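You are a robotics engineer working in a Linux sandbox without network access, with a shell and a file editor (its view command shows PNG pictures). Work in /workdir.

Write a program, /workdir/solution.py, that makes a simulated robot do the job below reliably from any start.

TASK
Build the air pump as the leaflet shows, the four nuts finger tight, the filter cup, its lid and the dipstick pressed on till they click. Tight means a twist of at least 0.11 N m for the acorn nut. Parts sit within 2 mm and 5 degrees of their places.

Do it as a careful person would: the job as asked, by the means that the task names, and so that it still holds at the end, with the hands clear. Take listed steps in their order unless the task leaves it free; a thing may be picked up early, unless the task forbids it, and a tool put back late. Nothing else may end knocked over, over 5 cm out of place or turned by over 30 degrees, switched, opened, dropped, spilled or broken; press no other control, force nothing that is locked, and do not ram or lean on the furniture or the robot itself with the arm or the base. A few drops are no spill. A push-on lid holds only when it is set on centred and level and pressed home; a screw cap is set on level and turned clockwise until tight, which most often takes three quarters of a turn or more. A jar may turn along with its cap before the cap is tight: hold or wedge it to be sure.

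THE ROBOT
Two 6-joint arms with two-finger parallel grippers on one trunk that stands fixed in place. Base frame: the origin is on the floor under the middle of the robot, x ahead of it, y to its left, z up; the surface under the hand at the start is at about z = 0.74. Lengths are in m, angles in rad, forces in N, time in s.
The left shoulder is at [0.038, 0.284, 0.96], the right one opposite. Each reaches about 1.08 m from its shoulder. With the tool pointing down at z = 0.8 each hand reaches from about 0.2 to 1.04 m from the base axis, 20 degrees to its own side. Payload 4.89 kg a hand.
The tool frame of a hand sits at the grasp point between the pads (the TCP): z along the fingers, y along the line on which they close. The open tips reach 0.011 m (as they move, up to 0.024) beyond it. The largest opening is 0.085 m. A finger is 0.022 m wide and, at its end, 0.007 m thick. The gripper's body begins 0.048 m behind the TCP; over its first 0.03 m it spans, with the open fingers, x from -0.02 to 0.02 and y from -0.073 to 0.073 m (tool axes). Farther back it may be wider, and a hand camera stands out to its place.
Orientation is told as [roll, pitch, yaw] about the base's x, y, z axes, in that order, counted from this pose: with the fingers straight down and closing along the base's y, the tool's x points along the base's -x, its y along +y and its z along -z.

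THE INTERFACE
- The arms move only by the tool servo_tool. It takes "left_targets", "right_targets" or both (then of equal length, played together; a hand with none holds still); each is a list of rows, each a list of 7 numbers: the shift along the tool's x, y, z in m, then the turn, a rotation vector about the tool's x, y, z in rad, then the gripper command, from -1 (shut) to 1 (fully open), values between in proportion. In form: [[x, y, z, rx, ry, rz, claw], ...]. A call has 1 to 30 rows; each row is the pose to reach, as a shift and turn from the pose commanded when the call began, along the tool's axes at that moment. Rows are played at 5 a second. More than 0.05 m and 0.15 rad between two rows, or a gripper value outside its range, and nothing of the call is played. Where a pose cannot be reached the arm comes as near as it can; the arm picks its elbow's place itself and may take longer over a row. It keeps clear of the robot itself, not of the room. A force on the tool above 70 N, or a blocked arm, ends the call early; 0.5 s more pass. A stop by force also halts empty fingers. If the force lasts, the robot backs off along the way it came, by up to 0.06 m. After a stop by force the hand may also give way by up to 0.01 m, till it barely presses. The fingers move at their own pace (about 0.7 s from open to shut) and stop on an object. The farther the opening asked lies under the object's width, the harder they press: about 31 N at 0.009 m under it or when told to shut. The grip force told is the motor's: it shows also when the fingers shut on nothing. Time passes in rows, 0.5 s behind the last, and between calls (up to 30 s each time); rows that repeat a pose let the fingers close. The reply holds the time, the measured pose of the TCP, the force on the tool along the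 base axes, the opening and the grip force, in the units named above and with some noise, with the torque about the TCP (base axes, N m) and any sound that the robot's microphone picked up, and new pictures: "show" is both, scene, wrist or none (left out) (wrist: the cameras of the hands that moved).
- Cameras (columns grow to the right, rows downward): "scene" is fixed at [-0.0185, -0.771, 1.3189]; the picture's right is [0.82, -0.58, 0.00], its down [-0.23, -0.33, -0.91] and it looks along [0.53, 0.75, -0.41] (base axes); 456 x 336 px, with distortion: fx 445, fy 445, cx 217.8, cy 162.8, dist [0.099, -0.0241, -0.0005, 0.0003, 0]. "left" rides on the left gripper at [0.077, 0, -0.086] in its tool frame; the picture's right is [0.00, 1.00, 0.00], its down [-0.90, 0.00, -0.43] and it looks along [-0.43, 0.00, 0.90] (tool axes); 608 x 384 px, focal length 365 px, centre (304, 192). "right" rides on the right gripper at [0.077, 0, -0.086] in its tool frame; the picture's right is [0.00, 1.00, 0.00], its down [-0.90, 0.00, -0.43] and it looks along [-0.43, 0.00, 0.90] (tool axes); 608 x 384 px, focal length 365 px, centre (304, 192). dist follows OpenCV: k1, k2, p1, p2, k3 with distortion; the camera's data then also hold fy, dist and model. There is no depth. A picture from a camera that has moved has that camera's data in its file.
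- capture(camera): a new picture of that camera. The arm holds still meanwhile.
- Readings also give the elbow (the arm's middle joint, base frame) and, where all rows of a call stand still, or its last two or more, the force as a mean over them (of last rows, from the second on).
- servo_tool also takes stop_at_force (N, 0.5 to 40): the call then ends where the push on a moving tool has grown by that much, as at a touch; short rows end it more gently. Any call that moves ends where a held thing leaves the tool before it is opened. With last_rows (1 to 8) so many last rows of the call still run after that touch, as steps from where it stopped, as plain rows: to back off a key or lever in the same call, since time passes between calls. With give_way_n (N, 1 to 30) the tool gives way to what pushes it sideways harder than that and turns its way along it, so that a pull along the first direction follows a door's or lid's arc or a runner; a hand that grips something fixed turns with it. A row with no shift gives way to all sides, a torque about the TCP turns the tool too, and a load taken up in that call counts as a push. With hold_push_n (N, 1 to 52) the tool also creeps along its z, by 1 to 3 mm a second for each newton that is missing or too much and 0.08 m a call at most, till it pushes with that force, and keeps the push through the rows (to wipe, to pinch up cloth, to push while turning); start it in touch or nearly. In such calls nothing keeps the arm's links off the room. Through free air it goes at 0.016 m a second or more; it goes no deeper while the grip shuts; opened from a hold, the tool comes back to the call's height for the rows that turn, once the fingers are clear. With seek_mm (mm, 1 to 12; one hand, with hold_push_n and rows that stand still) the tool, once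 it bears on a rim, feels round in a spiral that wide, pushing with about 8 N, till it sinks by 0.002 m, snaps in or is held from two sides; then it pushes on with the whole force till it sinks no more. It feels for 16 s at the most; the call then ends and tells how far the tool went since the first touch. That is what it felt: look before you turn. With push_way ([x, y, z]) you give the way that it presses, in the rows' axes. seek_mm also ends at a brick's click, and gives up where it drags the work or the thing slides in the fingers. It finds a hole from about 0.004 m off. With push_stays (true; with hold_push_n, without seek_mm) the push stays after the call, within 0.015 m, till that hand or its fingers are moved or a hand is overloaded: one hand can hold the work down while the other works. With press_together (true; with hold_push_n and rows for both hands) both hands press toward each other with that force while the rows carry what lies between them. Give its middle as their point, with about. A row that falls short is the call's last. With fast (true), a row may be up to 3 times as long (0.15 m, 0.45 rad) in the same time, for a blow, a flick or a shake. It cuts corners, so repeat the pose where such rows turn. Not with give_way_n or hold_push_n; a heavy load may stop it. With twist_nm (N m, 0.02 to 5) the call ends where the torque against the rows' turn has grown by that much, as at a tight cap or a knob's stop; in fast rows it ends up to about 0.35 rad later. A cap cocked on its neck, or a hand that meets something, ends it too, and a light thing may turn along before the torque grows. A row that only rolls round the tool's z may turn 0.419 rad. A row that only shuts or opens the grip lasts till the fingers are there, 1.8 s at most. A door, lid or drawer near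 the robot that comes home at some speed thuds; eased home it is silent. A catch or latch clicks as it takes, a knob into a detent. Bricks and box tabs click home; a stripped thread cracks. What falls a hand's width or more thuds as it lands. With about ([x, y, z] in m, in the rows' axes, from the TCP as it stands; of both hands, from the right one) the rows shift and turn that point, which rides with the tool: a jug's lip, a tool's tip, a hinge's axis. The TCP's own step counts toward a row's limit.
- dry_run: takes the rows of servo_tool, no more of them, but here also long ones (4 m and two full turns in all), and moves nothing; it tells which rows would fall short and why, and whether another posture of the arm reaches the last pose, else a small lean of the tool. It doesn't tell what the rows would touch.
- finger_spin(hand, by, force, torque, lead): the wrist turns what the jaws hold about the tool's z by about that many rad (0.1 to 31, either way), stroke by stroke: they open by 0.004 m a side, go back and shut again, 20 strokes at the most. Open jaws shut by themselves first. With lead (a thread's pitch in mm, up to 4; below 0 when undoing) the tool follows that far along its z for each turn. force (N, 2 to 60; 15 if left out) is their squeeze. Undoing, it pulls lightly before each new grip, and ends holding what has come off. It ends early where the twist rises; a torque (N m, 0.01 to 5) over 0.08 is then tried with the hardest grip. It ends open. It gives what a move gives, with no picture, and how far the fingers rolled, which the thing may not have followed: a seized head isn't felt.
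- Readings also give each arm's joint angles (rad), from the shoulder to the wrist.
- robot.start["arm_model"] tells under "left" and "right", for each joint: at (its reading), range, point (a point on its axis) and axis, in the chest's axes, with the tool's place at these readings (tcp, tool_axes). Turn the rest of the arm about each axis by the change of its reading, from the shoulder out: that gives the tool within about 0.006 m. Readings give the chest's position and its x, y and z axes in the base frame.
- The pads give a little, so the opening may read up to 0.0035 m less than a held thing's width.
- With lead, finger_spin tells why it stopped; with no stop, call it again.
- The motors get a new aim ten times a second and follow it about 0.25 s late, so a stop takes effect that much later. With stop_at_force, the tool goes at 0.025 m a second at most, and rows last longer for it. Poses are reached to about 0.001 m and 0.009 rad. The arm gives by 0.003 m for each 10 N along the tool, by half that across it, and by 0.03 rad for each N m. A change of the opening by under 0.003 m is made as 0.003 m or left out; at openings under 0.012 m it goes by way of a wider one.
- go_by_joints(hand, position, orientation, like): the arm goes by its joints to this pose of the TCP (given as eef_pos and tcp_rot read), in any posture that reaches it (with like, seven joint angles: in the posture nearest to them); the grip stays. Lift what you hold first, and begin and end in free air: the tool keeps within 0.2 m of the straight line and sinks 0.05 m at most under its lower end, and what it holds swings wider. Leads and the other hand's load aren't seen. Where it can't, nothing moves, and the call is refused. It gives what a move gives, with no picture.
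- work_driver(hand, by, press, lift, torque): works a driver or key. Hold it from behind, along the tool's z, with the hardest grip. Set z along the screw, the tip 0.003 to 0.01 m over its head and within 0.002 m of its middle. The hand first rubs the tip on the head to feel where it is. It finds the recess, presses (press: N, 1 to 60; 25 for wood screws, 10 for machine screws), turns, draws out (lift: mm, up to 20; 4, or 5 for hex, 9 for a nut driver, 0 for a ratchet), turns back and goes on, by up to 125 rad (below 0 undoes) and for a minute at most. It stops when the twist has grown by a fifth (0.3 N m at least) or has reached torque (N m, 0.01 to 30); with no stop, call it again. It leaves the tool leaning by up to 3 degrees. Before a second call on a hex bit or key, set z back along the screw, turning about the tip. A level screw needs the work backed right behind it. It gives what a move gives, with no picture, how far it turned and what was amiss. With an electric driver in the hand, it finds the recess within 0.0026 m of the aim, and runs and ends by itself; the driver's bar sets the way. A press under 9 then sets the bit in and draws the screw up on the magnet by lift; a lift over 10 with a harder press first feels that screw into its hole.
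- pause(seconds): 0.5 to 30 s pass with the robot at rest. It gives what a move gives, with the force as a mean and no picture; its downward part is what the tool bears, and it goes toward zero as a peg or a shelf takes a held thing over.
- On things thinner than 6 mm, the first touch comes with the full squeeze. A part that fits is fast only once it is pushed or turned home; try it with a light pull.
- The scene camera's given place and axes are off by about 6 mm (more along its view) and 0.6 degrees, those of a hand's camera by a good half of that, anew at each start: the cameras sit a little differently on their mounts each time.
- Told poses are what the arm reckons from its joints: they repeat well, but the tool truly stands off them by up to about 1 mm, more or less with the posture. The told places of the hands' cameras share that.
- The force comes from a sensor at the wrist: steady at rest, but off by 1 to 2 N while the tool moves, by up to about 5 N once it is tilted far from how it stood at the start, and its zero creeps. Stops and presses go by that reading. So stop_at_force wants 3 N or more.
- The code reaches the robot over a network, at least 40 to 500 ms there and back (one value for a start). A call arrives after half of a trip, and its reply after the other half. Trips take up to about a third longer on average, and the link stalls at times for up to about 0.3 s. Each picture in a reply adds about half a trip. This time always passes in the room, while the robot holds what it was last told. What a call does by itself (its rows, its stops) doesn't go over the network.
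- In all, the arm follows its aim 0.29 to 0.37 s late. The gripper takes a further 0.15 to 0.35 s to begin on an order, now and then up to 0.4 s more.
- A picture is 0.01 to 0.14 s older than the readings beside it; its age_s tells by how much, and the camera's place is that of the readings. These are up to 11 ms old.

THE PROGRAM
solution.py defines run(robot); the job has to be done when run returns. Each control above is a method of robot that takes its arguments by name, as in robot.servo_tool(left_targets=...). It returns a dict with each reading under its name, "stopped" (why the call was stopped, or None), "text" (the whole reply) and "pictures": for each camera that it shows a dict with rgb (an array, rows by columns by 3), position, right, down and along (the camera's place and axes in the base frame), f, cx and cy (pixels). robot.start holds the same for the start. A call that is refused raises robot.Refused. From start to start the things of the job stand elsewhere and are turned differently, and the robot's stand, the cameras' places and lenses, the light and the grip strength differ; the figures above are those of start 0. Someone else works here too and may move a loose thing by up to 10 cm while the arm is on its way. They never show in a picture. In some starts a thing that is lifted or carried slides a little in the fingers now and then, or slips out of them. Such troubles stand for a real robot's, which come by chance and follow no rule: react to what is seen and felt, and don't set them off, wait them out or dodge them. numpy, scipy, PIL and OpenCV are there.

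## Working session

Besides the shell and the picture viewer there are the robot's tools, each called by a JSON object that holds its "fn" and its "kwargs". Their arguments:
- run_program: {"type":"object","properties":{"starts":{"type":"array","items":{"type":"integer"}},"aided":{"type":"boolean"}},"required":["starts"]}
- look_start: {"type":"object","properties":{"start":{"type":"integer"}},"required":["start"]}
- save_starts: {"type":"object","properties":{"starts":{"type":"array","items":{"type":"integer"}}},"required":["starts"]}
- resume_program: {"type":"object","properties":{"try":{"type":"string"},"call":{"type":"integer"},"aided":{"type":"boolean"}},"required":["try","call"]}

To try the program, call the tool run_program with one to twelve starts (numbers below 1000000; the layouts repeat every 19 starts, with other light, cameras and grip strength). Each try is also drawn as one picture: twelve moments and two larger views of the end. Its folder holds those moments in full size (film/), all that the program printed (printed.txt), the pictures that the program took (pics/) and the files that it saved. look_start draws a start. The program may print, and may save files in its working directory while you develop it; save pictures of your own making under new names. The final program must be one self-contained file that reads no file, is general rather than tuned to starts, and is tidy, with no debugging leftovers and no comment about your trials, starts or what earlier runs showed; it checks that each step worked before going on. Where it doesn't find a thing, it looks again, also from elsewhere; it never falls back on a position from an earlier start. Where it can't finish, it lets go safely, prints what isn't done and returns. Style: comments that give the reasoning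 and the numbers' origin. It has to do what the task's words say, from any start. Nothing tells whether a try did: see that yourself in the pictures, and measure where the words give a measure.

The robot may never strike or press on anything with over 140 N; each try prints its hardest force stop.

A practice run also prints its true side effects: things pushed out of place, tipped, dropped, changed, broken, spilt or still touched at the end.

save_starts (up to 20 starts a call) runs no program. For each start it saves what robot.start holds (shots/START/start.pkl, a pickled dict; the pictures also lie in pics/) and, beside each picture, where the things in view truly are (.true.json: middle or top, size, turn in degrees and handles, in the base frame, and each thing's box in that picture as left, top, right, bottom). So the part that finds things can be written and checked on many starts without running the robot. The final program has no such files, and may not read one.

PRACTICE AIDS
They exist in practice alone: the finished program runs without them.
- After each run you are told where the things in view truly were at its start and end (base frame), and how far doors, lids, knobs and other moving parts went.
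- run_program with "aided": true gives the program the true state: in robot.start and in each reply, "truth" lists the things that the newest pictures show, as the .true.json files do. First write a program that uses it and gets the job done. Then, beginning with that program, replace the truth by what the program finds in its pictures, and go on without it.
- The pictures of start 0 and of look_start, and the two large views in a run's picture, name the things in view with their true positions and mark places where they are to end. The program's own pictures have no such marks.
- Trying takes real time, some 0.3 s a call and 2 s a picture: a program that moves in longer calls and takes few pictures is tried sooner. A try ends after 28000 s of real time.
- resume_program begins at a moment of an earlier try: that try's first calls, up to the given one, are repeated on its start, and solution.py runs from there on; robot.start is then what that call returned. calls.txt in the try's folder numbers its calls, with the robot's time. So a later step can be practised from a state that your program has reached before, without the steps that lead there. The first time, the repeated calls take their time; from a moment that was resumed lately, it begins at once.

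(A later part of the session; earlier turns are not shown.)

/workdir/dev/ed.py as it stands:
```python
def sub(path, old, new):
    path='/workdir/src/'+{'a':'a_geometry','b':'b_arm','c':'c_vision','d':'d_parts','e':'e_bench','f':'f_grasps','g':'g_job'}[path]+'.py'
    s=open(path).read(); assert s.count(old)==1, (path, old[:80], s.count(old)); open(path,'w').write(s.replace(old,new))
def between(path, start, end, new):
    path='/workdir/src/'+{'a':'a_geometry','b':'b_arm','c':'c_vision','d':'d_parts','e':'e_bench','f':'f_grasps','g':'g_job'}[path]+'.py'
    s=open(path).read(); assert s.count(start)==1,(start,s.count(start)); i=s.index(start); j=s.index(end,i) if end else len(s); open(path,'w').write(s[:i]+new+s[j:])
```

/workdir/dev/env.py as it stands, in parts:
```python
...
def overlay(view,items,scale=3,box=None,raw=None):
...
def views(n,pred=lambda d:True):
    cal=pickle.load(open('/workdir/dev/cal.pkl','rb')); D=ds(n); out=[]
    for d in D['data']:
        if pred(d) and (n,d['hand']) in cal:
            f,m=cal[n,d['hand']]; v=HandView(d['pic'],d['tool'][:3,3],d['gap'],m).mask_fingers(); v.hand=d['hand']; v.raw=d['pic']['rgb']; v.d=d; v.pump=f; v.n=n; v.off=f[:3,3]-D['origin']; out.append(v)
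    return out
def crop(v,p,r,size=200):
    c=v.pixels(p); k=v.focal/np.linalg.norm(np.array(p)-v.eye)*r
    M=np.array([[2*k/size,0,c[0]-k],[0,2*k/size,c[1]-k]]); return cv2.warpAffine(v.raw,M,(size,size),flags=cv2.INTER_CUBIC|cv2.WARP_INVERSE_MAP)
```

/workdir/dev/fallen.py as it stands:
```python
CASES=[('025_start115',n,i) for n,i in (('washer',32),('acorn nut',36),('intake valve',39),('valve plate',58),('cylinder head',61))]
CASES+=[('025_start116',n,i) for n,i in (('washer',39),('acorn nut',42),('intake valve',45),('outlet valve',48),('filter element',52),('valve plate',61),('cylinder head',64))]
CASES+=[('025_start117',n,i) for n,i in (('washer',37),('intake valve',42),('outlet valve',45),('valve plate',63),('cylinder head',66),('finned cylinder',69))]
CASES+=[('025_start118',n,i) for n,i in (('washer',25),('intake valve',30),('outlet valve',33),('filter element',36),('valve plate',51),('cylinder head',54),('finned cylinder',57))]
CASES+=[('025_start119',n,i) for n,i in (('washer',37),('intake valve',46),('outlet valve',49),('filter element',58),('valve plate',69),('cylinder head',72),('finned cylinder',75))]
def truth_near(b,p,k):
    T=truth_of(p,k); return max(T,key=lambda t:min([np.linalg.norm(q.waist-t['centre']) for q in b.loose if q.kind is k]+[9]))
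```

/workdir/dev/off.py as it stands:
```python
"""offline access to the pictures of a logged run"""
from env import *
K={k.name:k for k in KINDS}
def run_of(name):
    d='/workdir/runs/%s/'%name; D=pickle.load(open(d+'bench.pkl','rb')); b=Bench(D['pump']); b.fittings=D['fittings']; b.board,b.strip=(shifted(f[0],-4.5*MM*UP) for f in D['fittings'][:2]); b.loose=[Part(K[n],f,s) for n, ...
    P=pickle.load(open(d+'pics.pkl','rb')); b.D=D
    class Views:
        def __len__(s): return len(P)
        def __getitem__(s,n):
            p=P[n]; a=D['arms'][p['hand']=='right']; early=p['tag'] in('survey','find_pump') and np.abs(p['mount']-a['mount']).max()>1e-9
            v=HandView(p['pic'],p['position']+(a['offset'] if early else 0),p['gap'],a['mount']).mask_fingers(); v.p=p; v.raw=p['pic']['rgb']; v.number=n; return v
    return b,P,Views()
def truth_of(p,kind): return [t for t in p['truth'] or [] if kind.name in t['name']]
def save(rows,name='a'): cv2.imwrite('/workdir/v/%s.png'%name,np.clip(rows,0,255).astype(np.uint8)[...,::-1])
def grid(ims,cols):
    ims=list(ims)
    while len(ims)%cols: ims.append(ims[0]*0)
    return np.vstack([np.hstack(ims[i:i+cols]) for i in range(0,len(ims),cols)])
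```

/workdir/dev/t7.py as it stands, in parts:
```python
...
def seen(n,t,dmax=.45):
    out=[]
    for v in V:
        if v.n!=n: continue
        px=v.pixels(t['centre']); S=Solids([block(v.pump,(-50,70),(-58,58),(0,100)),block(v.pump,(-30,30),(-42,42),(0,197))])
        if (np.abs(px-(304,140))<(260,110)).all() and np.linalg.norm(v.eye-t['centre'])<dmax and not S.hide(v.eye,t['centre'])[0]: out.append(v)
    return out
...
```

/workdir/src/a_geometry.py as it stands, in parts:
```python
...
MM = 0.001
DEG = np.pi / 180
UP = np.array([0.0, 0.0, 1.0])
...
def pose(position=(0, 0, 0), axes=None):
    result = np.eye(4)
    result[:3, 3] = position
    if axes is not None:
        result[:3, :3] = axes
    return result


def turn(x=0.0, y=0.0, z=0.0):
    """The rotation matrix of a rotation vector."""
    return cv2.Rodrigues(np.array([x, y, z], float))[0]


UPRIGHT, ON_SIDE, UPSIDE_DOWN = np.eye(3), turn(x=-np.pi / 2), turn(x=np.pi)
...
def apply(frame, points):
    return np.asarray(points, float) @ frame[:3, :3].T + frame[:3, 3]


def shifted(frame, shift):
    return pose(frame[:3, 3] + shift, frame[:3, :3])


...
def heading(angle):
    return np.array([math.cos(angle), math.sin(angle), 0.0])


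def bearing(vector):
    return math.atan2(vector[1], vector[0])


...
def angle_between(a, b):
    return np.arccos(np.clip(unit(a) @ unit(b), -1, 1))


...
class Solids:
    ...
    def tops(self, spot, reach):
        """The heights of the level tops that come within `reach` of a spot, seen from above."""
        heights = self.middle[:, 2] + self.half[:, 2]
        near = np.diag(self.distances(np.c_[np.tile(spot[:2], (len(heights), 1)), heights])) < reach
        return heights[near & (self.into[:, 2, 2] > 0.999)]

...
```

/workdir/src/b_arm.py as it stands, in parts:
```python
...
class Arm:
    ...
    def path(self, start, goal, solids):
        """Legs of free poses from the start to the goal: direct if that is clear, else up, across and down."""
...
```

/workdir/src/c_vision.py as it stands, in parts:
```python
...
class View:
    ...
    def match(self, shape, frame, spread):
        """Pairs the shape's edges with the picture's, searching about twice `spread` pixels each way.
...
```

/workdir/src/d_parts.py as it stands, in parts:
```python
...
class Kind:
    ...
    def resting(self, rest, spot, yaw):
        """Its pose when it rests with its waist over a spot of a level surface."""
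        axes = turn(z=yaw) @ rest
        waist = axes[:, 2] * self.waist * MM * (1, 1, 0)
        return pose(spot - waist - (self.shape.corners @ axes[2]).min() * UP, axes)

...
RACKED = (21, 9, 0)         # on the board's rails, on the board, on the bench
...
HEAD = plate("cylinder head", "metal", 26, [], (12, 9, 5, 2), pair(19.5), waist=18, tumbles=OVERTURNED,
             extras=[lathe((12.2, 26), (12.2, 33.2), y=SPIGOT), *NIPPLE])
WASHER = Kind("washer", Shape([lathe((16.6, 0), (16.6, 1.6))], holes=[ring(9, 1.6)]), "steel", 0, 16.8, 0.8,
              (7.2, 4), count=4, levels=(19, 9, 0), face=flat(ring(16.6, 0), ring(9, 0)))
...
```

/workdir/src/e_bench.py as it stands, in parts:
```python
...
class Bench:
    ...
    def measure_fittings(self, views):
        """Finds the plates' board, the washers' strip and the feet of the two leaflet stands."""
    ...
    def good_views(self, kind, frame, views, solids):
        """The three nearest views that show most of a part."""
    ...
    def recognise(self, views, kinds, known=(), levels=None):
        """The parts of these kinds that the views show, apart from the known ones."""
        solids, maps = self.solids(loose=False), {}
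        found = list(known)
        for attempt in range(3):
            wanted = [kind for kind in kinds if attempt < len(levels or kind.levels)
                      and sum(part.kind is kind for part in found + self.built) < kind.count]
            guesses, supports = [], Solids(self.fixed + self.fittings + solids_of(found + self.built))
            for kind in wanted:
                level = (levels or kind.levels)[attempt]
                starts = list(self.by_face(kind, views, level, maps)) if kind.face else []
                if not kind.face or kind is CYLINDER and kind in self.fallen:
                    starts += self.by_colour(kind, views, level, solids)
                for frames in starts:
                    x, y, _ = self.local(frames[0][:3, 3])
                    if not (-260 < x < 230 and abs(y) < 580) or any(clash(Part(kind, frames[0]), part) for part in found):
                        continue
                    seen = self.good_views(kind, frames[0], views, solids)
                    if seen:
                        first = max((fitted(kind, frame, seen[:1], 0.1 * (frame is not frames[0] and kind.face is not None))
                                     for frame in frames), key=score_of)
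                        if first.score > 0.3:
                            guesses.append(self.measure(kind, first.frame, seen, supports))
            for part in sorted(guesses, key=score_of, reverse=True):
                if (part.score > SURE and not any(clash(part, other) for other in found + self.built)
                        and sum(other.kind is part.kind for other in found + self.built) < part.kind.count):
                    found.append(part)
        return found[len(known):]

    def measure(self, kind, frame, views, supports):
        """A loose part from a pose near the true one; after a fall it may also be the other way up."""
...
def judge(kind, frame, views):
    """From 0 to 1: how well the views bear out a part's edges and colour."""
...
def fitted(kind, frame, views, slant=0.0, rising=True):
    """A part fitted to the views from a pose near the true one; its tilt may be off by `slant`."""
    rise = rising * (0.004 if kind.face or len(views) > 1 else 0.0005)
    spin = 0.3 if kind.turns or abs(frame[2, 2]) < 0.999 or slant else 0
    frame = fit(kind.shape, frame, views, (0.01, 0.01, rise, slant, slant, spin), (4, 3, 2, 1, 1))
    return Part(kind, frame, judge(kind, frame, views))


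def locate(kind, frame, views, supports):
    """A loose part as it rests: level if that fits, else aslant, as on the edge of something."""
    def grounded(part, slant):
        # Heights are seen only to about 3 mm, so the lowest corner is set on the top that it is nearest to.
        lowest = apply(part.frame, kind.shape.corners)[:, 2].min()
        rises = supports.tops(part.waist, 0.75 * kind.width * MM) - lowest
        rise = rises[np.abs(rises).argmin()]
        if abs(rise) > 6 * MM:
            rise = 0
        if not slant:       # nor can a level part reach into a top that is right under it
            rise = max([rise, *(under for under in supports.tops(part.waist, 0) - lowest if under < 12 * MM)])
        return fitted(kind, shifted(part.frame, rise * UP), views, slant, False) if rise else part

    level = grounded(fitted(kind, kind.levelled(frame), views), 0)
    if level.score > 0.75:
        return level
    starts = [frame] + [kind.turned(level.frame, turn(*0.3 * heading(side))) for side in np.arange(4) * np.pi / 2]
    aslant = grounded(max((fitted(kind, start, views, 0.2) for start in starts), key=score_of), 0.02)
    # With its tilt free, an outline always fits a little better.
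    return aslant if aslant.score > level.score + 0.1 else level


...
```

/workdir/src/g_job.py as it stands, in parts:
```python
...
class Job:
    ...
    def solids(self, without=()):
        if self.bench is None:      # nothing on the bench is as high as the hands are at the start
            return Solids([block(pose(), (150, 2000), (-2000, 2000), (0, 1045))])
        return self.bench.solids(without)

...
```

```bash
cd /workdir/dev && cat > e4.py <<'EOF'
from ed import *
between('e','        """A loose part from a pose near the true one; after','    def by_face','''        """A loose part from a pose near the true one, which may have it the wrong way round."""
        def evidence(part):
            # Both ways have much the same outline, so what counts is how much more they explain.
            matches = [view.match(kind.shape, part.frame, 1.0)[2:] for view in views]
            return sum((distinct * np.exp(-0.5 * off ** 2) - 0.35).sum() for off, distinct in matches)

        part = locate(kind, frame, views, supports)
        flips = [pose(axes=turn(z=np.pi))] if kind.turns == 1 else []
        if kind in self.fallen and any(rest[2, 2] < -0.5 for rest in kind.tumbles):
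            flips.append(pose(kind.shape.bodies[0][:, 2].max() * UP, turn(y=np.pi)))
        for flip in flips:
            part = max(part, locate(kind, part.frame @ flip, views, supports), key=evidence)
        return part

''')
between('e','            # The head may point either way','            yield frames','''            frames, tilts = [frame], [heading(side) for side in np.arange(4) * np.pi / 2]
            if kind.levels is RACKED or kind.turns and kind in self.fallen:     # as one that slid off its rails
                frames += [frame @ pose(axes=turn(*0.33 * tilt)) for tilt in tilts]
            if kind is HEAD and kind in self.fallen:        # upside down, it rocks on its spigot
                frames += [kind.resting(turn(*0.25 * tilt) @ UPSIDE_DOWN, frame[:3, 3], bearing(frame[:, 0])) for tilt in tilts]
''')
EOF
python3 e4.py && cat > t42.py <<'EOF'
"""head yaw in survey and close views"""
from off import *
def one(r):
    b,P,V=run_of(r); vs=[V[i] for i,p in enumerate(P) if p['tag']=='survey']; b.measure_fittings(vs); S=b.solids(loose=False)
    h=[p for p in b.loose if p.kind is HEAD][0]; out=r
    T=[t for p in P if p['tag']=='survey' for t in truth_of(p,HEAD)]
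    if not T: return r+' no truth'
    for flip in (0,1):
        f=h.frame@pose(axes=turn(z=flip*np.pi)); seen=b.good_views(HEAD,f,vs,S)
        for s in (seen,seen[:1]):
            p=b.measure(HEAD,f,s,S); c=apply(p.frame,(HEAD.shape.corners.min(0)+HEAD.shape.corners.max(0))/2)
            out+='  %.0f(%.2f)'%(np.linalg.norm(c-T[0]['centre'])/MM,p.score)
    return out
import os
from multiprocessing import Pool
R=[p.split('/')[3] for p in sorted(glob.glob('/workdir/runs/02*/pics.pkl')) if os.path.exists(p.replace('pics.pkl','bench.pkl'))]
with Pool(2) as p:
    for o in p.imap(one,R): print(o)
EOF
OMP_NUM_THREADS=1 timeout 570 python3 t42.py
```

```text
023_start100  1(0.70)  1(0.76)  1(0.70)  1(0.76)
023_start101  1(0.78)  1(0.90)  1(0.78)  1(0.90)
023_start103  1(0.76)  1(0.78)  1(0.76)  1(0.78)
023_start104  2(0.65)  2(0.84)  2(0.65)  2(0.84)
023_start106  1(0.76)  1(0.88)  1(0.76)  1(0.88)
023_start108  2(0.57)  2(0.90)  2(0.59)  2(0.90)
023_start111  1(0.82)  1(0.93)  1(0.82)  1(0.93)
023_start112  1(0.81)  1(0.84)  1(0.81)  1(0.84)
023_start113  1(0.76)  1(0.86)  1(0.76)  1(0.86)
023_start95  1(0.82)  1(0.93)  1(0.83)  1(0.93)
023_start96  1(0.74)  1(0.78)  1(0.74)  1(0.78)
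023_start98  2(0.80)  2(0.86)  2(0.80)  2(0.90)
024_start114  1(0.70)  1(0.88)  1(0.64)  1(0.88)
024_start115  1(0.79)  1(0.79)  1(0.78)  1(0.80)
024_start116  2(0.78)  2(0.84)  2(0.75)  2(0.84)
024_start117  2(0.81)  1(0.86)  2(0.81)  2(0.89)
024_start118  1(0.79)  1(0.81)  1(0.79)  1(0.83)
024_start119  1(0.81)  1(0.80)  1(0.81)  1(0.80)
024_start121  1(0.76)  1(0.76)  1(0.75)  1(0.76)
024_start127  1(0.83)  1(0.89)  1(0.82)  1(0.89)
025_start114  1(0.70)  1(0.89)  1(0.66)  1(0.89)
025_start115  1(0.79)  1(0.80)  1(0.79)  1(0.80)
025_start116  2(0.80)  2(0.83)  2(0.76)  2(0.83)
025_start117  2(0.83)  2(0.86)  2(0.83)  2(0.90)
025_start118  1(0.80)  1(0.80)  1(0.80)  1(0.84)
025_start119  1(0.81)  1(0.80)  1(0.81)  1(0.80)
026_start133  0(0.72)  1(0.86)  0(0.70)  1(0.86)
026_start135  1(0.87)  1(0.87)  1(0.83)  1(0.87)
026_start136  2(0.74)  2(0.85)  2(0.74)  2(0.89)
026_start137  1(0.78)  1(0.74)  1(0.75)  1(0.81)
026_start138  1(0.73)  1(0.82)  1(0.74)  1(0.82)
026_start139  1(0.80)  1(0.90)  1(0.80)  1(0.90)
```

```bash
cd /workdir/dev && cat > t43.py <<'EOF'
"""recognition of fallen parts (views from 0.42 m)"""
from off import *
exec(open('fallen.py').read())
def one(r):
    b,P,V=run_of(r); vs=[V[i] for i,p in enumerate(P) if p['tag']=='survey']; b.measure_fittings(vs); out='';ims=[]
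    for _,n,i in [c for c in CASES if c[0]==r]:
        k=K[n]; t=truth_near(b,P[i],k); b.fallen={k}; v=V[i]; t0=time.time()
        known=[q for q in b.loose if q.kind is k and any(np.linalg.norm(q.waist-x['centre'])<.012 for x in truth_of(P[i],k) if x is not t)]
        F=b.recognise([v],[k],known); p=min(F,key=lambda p:np.linalg.norm(p.waist-t['centre']),default=None)
        s='NOT FOUND'
        if p:
            c=apply(p.frame,(k.shape.corners.min(0)+k.shape.corners.max(0))/2); s='err %s tilt %.0f score %.2f'%(((c-t['centre'])/MM).round(1),angle_between(p.frame[:3,2],UP)/DEG,p.score)
        out+='%s %-15s true tilt %3d  %s %.0fs\n'%(r[-3:],n,t['tilt'],s,time.time()-t0)
    return out
from multiprocessing import Pool
with Pool(2) as p:
    for o in p.imap(one,sorted({c[0] for c in CASES})): print(o,end='')
EOF
OMP_NUM_THREADS=1 timeout 570 python3 t43.py
```

```text
115 washer          true tilt   0  NOT FOUND 2s
115 acorn nut       true tilt  90  err [-196.3   49.5    3.3] tilt 0 score 0.70 0s
115 intake valve    true tilt   0  err [ 0.8 -0.7  0.2] tilt 0 score 0.89 0s
115 valve plate     true tilt 174  err [ 0.6 -0.7  1.9] tilt 0 score 0.80 2s
115 cylinder head   true tilt  88  err [  34.  -434.2  -31.5] tilt 0 score 0.59 4s
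116 washer          true tilt   0  err [ 9.  10.4 19.1] tilt 0 score 0.82 1s
116 acorn nut       true tilt  90  err [ 0.1 -1.5  0.3] tilt 90 score 0.72 1s
116 intake valve    true tilt  90  err [ 0.  -2.   0.2] tilt 90 score 0.76 0s
116 outlet valve    true tilt   0  err [ 69.8 -85.2   1. ] tilt 99 score 0.84 1s
116 filter element  true tilt  90  err [ 1.4 -0.3 -0.1] tilt 90 score 0.87 0s
116 valve plate     true tilt 180  err [ 0.  -1.7 -0.1] tilt 180 score 0.73 2s
116 cylinder head   true tilt 168  err [-17.   -0.7   1.8] tilt 8 score 0.79 3s
117 washer          true tilt   0  err [ 75.2 113.5  16.3] tilt 0 score 0.86 1s
117 intake valve    true tilt   0  err [0.9 0.6 0.4] tilt 0 score 0.86 0s
117 outlet valve    true tilt  90  err [-82.8 -56.5  -0.1] tilt 90 score 0.74 2s
117 valve plate     true tilt  15  err [  1.    0.5 -10.5] tilt 0 score 0.82 2s
117 cylinder head   true tilt   7  err [-100.4   29.   -17. ] tilt 0 score 0.83 2s
117 finned cylinder true tilt  84  err [-0.2 -3.  -3.5] tilt 90 score 0.87 2s
118 washer          true tilt 180  err [-2.2 -2.  17.5] tilt 0 score 0.76 1s
118 intake valve    true tilt  90  err [ 0.1  0.9 -0.5] tilt 90 score 0.90 1s
118 outlet valve    true tilt   0  err [   4.3 -214.7    0.8] tilt 155 score 0.88 1s
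118 filter element  true tilt   6  err [-1.8 -0.4 -1.3] tilt 0 score 0.91 0s
118 valve plate     true tilt   0  err [-166.6 -217.3   -5.6] tilt 0 score 0.76 2s
118 cylinder head   true tilt 163  err [-1.6 -2.5  4.9] tilt 13 score 0.86 4s
118 finned cylinder true tilt 113  err [ 1.1 -5.1 -2.3] tilt 90 score 0.64 3s
119 washer          true tilt   0  err [86.5 21.1 19.5] tilt 0 score 0.93 1s
119 intake valve    true tilt   0  err [0.1 0.8 0.2] tilt 0 score 0.86 0s
119 outlet valve    true tilt 152  err [-236.3  -79.4    2.4] tilt 18 score 0.76 1s
119 filter element  true tilt  22  err [ 0.6 -4.2 -4.1] tilt 0 score 0.85 0s
119 valve plate     true tilt 172  err [ 1.5 -1.1  3.3] tilt 7 score 0.71 2s
119 cylinder head   true tilt   8  err [ 0.3 -0.5  4. ] tilt 0 score 0.87 4s
119 finned cylinder true tilt   8  err [ 1.3 -4.2 -8.8] tilt 0 score 0.74 2s
```

```bash
cd /workdir/dev && cat > e5.py <<'EOF'
from ed import *
between('e','    def grounded(part, slant):','    level = grounded(','''    def grounded(part, slant):
        """The part slid along the line of sight, where it is least sure, to the nearest top that can bear it."""
        corners = apply(part.frame, kind.shape.corners)
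        lowest, sight = corners[corners[:, 2].argmin()], part.waist - views[-1].eye
        # Aslant it stands on its lowest corner; level it needs a top under its middle, or a plate two rails.
        foot, reach = (lowest, 4 * MM) if slant else (part.waist, (26 if kind.width > 50 else 3) * MM)
        for rise in sorted(set(supports.tops(foot, 0.05) - lowest[2]), key=abs):
            shift = rise * sight / sight[2]
            under, near = (supports.tops(foot + shift, within) - lowest[2] - rise for within in (0, reach))
            if abs(rise) < 0.025 and (np.abs(near) < 0.1 * MM).any() and not ((under > MM) & (under < 0.013)).any():
                found = fitted(kind, shifted(part.frame, shift), views, slant, False)
                return found if abs(rise) < 4 * MM or found.score > part.score - 0.15 else part
        return part

''')
EOF
python3 e5.py && cat > t43.py <<'EOF'
"""recognition of fallen parts (views from 0.42 m)"""
from off import *
exec(open('fallen.py').read())
def one(r):
    b,P,V=run_of(r); vs=[V[i] for i,p in enumerate(P) if p['tag']=='survey']; b.measure_fittings(vs); out='';ims=[]; loose=list(b.loose); gone=set()
    for _,n,i in [c for c in CASES if c[0]==r]:
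        k=K[n]; t=truth_near(b,P[i],k); b.fallen={k}; v=V[i]; t0=time.time(); S=b.solids(loose=False)
        loose=[q for q in loose if not (q.kind is k and k.count==1) and (not b.good_views(q.kind,q.frame,[v],S) or judge(q.kind,q.frame,[v])>.4)]
        while sum(q.kind is k for q in loose)>=k.count: loose.remove(min((q for q in loose if q.kind is k),key=lambda q:judge(k,q.frame,[v])))
        F=b.recognise([v],[k],loose); p=min(F,key=lambda p:np.linalg.norm(p.waist-t['centre']),default=None); loose+=F
        s='NOT FOUND'; im=crop(v,np.array(t['centre']),.075 if k.width>50 else .035,170)
        if p:
            c=apply(p.frame,(k.shape.corners.min(0)+k.shape.corners.max(0))/2); s='err %s tilt %.0f score %.2f'%(((c-t['centre'])/MM).round(1),angle_between(p.frame[:3,2],UP)/DEG,p.score)
            im=cv2.resize(overlay(v,[(k.shape,p.frame)],3,130 if k.width>50 else 60,v.raw),(170,170),interpolation=cv2.INTER_AREA)
        im=im.copy(); cv2.putText(im,'%s %d/%s'%(n[-8:],t['tilt'],p and round(angle_between(p.frame[:3,2],UP)/DEG)),(2,12),0,.42,(255,255,0),1); ims.append(im)
        out+='%s %-15s true tilt %3d  %s %.0fs\n'%(r[-3:],n,t['tilt'],s,time.time()-t0)
    return out,ims
from multiprocessing import Pool
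I=[]
with Pool(2) as p:
    for o,ims in p.imap(one,sorted({c[0] for c in CASES})): print(o,end=''); I+=ims
save(grid(I,8))
EOF
OMP_NUM_THREADS=1 timeout 570 python3 t43.py
```

```text
115 washer          true tilt   0  NOT FOUND 2s
115 acorn nut       true tilt  90  NOT FOUND 0s
115 intake valve    true tilt   0  err [ 0.8 -0.7  0.2] tilt 0 score 0.89 1s
115 valve plate     true tilt 174  err [ 0.9 -0.5 -4.6] tilt 0 score 0.77 2s
115 cylinder head   true tilt  88  err [ 80.3 -26.5 -29.1] tilt 7 score 0.57 4s
116 washer          true tilt   0  err [ 2.  -0.  -0.3] tilt 0 score 0.75 1s
116 acorn nut       true tilt  90  err [ 0.1 -1.4  0.3] tilt 90 score 0.72 1s
116 intake valve    true tilt  90  err [ 0.  -2.   0.2] tilt 90 score 0.76 1s
116 outlet valve    true tilt   0  err [ 1.2 -0.7 -0.3] tilt 0 score 0.81 1s
116 filter element  true tilt  90  err [ 1.4 -0.3 -0.1] tilt 90 score 0.87 0s
116 valve plate     true tilt 180  err [-0.  -1.7 -0.1] tilt 180 score 0.73 2s
116 cylinder head   true tilt 168  err [-0.4  1.1  4.6] tilt 8 score 0.83 2s
117 washer          true tilt   0  err [ 74.4 112.9   0.3] tilt 0 score 0.94 1s
117 intake valve    true tilt   0  err [0.9 0.6 0.4] tilt 0 score 0.86 1s
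117 outlet valve    true tilt  90  err [-82.8 -56.5  -0.1] tilt 90 score 0.74 1s
117 valve plate     true tilt  15  err [  1.    0.5 -10.5] tilt 0 score 0.82 2s
117 cylinder head   true tilt   7  err [-100.4   29.   -17. ] tilt 0 score 0.83 3s
117 finned cylinder true tilt  84  err [-0.2 -3.  -3.5] tilt 90 score 0.87 3s
118 washer          true tilt 180  err [-0.7  0.2 -0. ] tilt 0 score 0.77 1s
118 intake valve    true tilt  90  err [ 0.1  0.9 -0.5] tilt 90 score 0.90 1s
118 outlet valve    true tilt   0  err [0.2 0.6 0. ] tilt 0 score 0.81 1s
118 filter element  true tilt   6  err [-1.8 -0.4 -1.3] tilt 0 score 0.91 0s
118 valve plate     true tilt   0  NOT FOUND 5s
118 cylinder head   true tilt 163  err [-1.6 -2.5  4.9] tilt 13 score 0.86 4s
118 finned cylinder true tilt 113  err [ 2.2 -6.7 -8.8] tilt 90 score 0.63 3s
119 washer          true tilt   0  err [86.4 21.1 18.8] tilt 0 score 0.94 1s
119 intake valve    true tilt   0  err [0.1 0.8 0.2] tilt 0 score 0.86 1s
119 outlet valve    true tilt 152  err [0.3 1.3 0.7] tilt 90 score 0.70 2s
119 filter element  true tilt  22  err [ 0.6 -4.2 -4.1] tilt 0 score 0.85 0s
119 valve plate     true tilt 172  err [0.6 1.  2. ] tilt 180 score 0.76 2s
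119 cylinder head   true tilt   8  err [ 0.3 -0.5  4. ] tilt 0 score 0.87 4s
119 finned cylinder true tilt   8  err [ 1.3 -4.2 -8.8] tilt 0 score 0.74 2s
```

View /workdir/v/a.png

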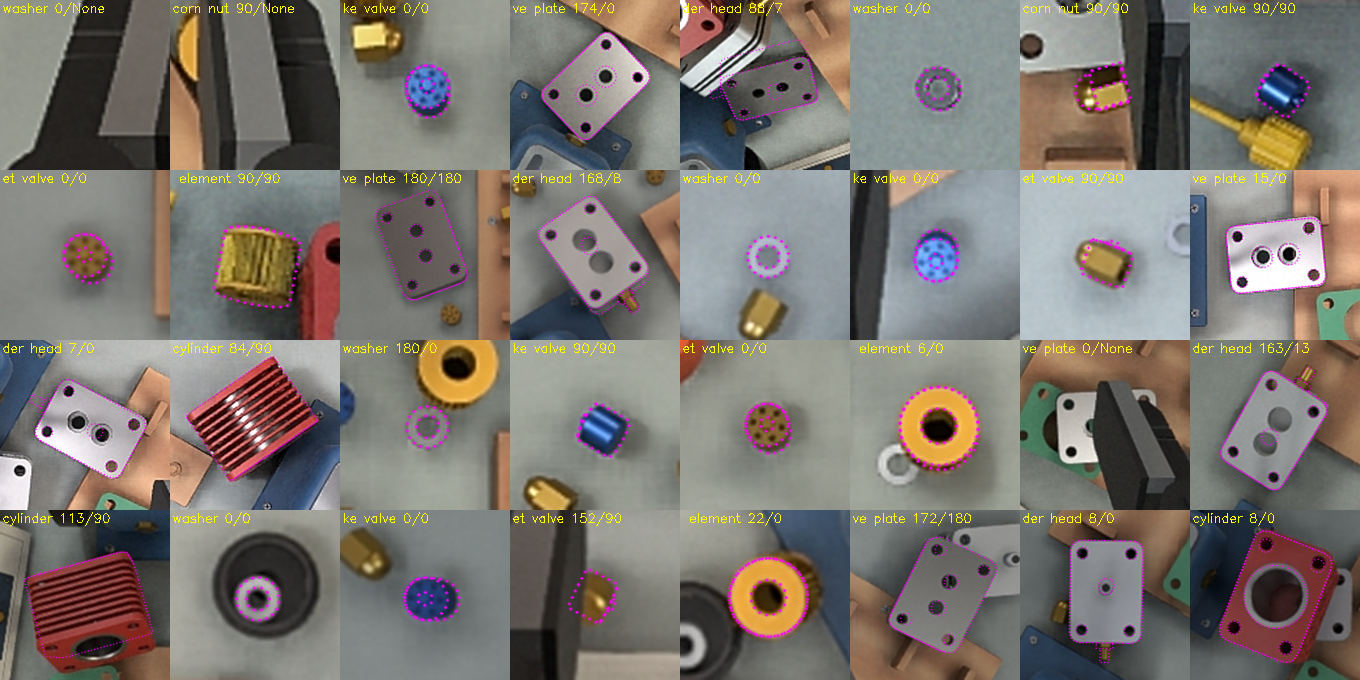

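```bash
cd /workdir/dev && cat > e6.py <<'EOF'
from ed import *
sub('e','''def locate(kind, frame, views, supports):
    """A loose part as it rests: level if that fits, else aslant, as on the edge of something."""''','''def locate(kind, frame, views, supports, fallen):
    """A loose part as it rests: level if that fits, else aslant, as on the edge of something."""''')
sub('e','''    if level.score > 0.75:
        return level
''','''    wary = fallen and kind.width > 25       # large parts seldom land level, and their tilt shows well
    if level.score > (0.9 if wary else 0.75):
        return level
''')
sub('e','aslant.score > level.score + 0.1 else','aslant.score > level.score + (0.03 if wary else 0.1) else')
sub('e','''        part = locate(kind, frame, views, supports)
''','''        fallen = kind in self.fallen
        part = locate(kind, frame, views, supports, fallen)
''')
sub('e','''        if kind in self.fallen and any(rest''','''        if fallen and any(rest''')
sub('e','part.frame @ flip, views, supports), key','part.frame @ flip, views, supports, fallen), key')
sub('e','''            for part in sorted(guesses, key=score_of, reverse=True):''','''            # Washers come last, as the bright ring in the filter cup looks just like one.
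            for part in sorted(guesses, key=lambda part: (part.kind is WASHER) - part.score):''')
EOF
python3 e6.py && OMP_NUM_THREADS=1 timeout 570 python3 t43.py | grep -v "washer\|nut\|take valve"
```

```text
115 valve plate     true tilt 174  err [ 0.8 -0.6 -1.1] tilt 4 score 0.81 2s
115 cylinder head   true tilt  88  err [ 80.3 -26.5 -29.1] tilt 7 score 0.57 4s
116 outlet valve    true tilt   0  err [ 1.2 -0.7 -0.3] tilt 0 score 0.81 0s
116 filter element  true tilt  90  err [ 1.4 -0.3 -0.1] tilt 90 score 0.87 1s
116 valve plate     true tilt 180  err [-0.  -1.7 -0.1] tilt 180 score 0.73 2s
116 cylinder head   true tilt 168  err [-0.4  1.1  4.6] tilt 8 score 0.83 3s
117 outlet valve    true tilt  90  err [-82.8 -56.5  -0.1] tilt 90 score 0.74 1s
117 valve plate     true tilt  15  err [ 1.2  0.4 -0.8] tilt 15 score 0.88 2s
117 cylinder head   true tilt   7  err [ 0.5 -0.2  0.4] tilt 7 score 0.89 4s
117 finned cylinder true tilt  84  err [ 0.  -1.5 -0.8] tilt 87 score 0.91 3s
118 outlet valve    true tilt   0  err [0.2 0.6 0. ] tilt 0 score 0.81 1s
118 filter element  true tilt   6  err [-1.8 -0.4 -1.3] tilt 0 score 0.91 0s
118 valve plate     true tilt   0  NOT FOUND 5s
118 cylinder head   true tilt 163  err [-1.7 -2.5  4.7] tilt 13 score 0.86 5s
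118 finned cylinder true tilt 113  err [ 1.1 -5.  -1.1] tilt 72 score 0.72 3s
119 outlet valve    true tilt 152  err [0.3 1.3 0.7] tilt 90 score 0.70 2s
119 filter element  true tilt  22  err [ 0.9 -0.7  0.2] tilt 19 score 0.92 0s
119 valve plate     true tilt 172  err [-1.6  5.2 -8.8] tilt 11 score 0.64 2s
119 cylinder head   true tilt   8  err [0.5 0.7 1.4] tilt 10 score 0.92 4s
119 finned cylinder true tilt   8  err [ 1.2 -8.9 -5.5] tilt 10 score 0.80 2s
```

```bash
cd /workdir; ls; wc -l src/*.py dev/*.py
```

```text
dev
pics
runs
shots
solution.py
src
src_bak_0900
src_bak_0910
start0
v
   171 src/a_geometry.py
   337 src/b_arm.py
   384 src/c_vision.py
   162 src/d_parts.py
   282 src/e_bench.py
   261 src/f_grasps.py
   535 src/g_job.py
     3 dev/_state.py
    37 dev/ba.py
     6 dev/build.py
    44 dev/collect0.py
    16 dev/ds.py
   153 dev/e1.py
   263 dev/e2.py
    91 dev/e3.py
    22 dev/e4.py
    16 dev/e5.py
    19 dev/e6.py
     6 dev/ed.py
    37 dev/env.py
    71 dev/exp1.py
    70 dev/exp2.py
     7 dev/fallen.py
    19 dev/geo.py
    66 dev/lib0.py
   102 dev/log.py
     7 dev/mkresume.py
     9 dev/mont.py
    18 dev/off.py
    78 dev/plan.py
    34 dev/pumpfit.py
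    17 dev/reach.py
    21 dev/resume.py
     1 dev/stop.py
    18 dev/t1.py
     7 dev/t10.py
    15 dev/t11.py
     7 dev/t12.py
    16 dev/t13.py
    13 dev/t14.py
     7 dev/t15.py
    12 dev/t16.py
    12 dev/t17.py
     9 dev/t18.py
     7 dev/t19.py
    12 dev/t2.py
     8 dev/t20.py
    21 dev/t21.py
    11 dev/t22.py
    11 dev/t23.py
    13 dev/t24.py
    14 dev/t25.py
    19 dev/t26.py
    15 dev/t27.py
    21 dev/t28.py
    16 dev/t29.py
    61 dev/t3.py
     7 dev/t30.py
     5 dev/t31.py
     8 dev/t32.py
    20 dev/t33.py
    14 dev/t34.py
    21 dev/t35.py
    11 dev/t36.py
    16 dev/t37.py
    25 dev/t38.py
     9 dev/t39.py
    18 dev/t4.py
    12 dev/t40.py
     8 dev/t41.py
    18 dev/t42.py
    22 dev/t43.py
    13 dev/t5.py
    16 dev/t6.py
    73 dev/t7.py
    31 dev/t8.py
     7 dev/t9.py
  4064 total
```

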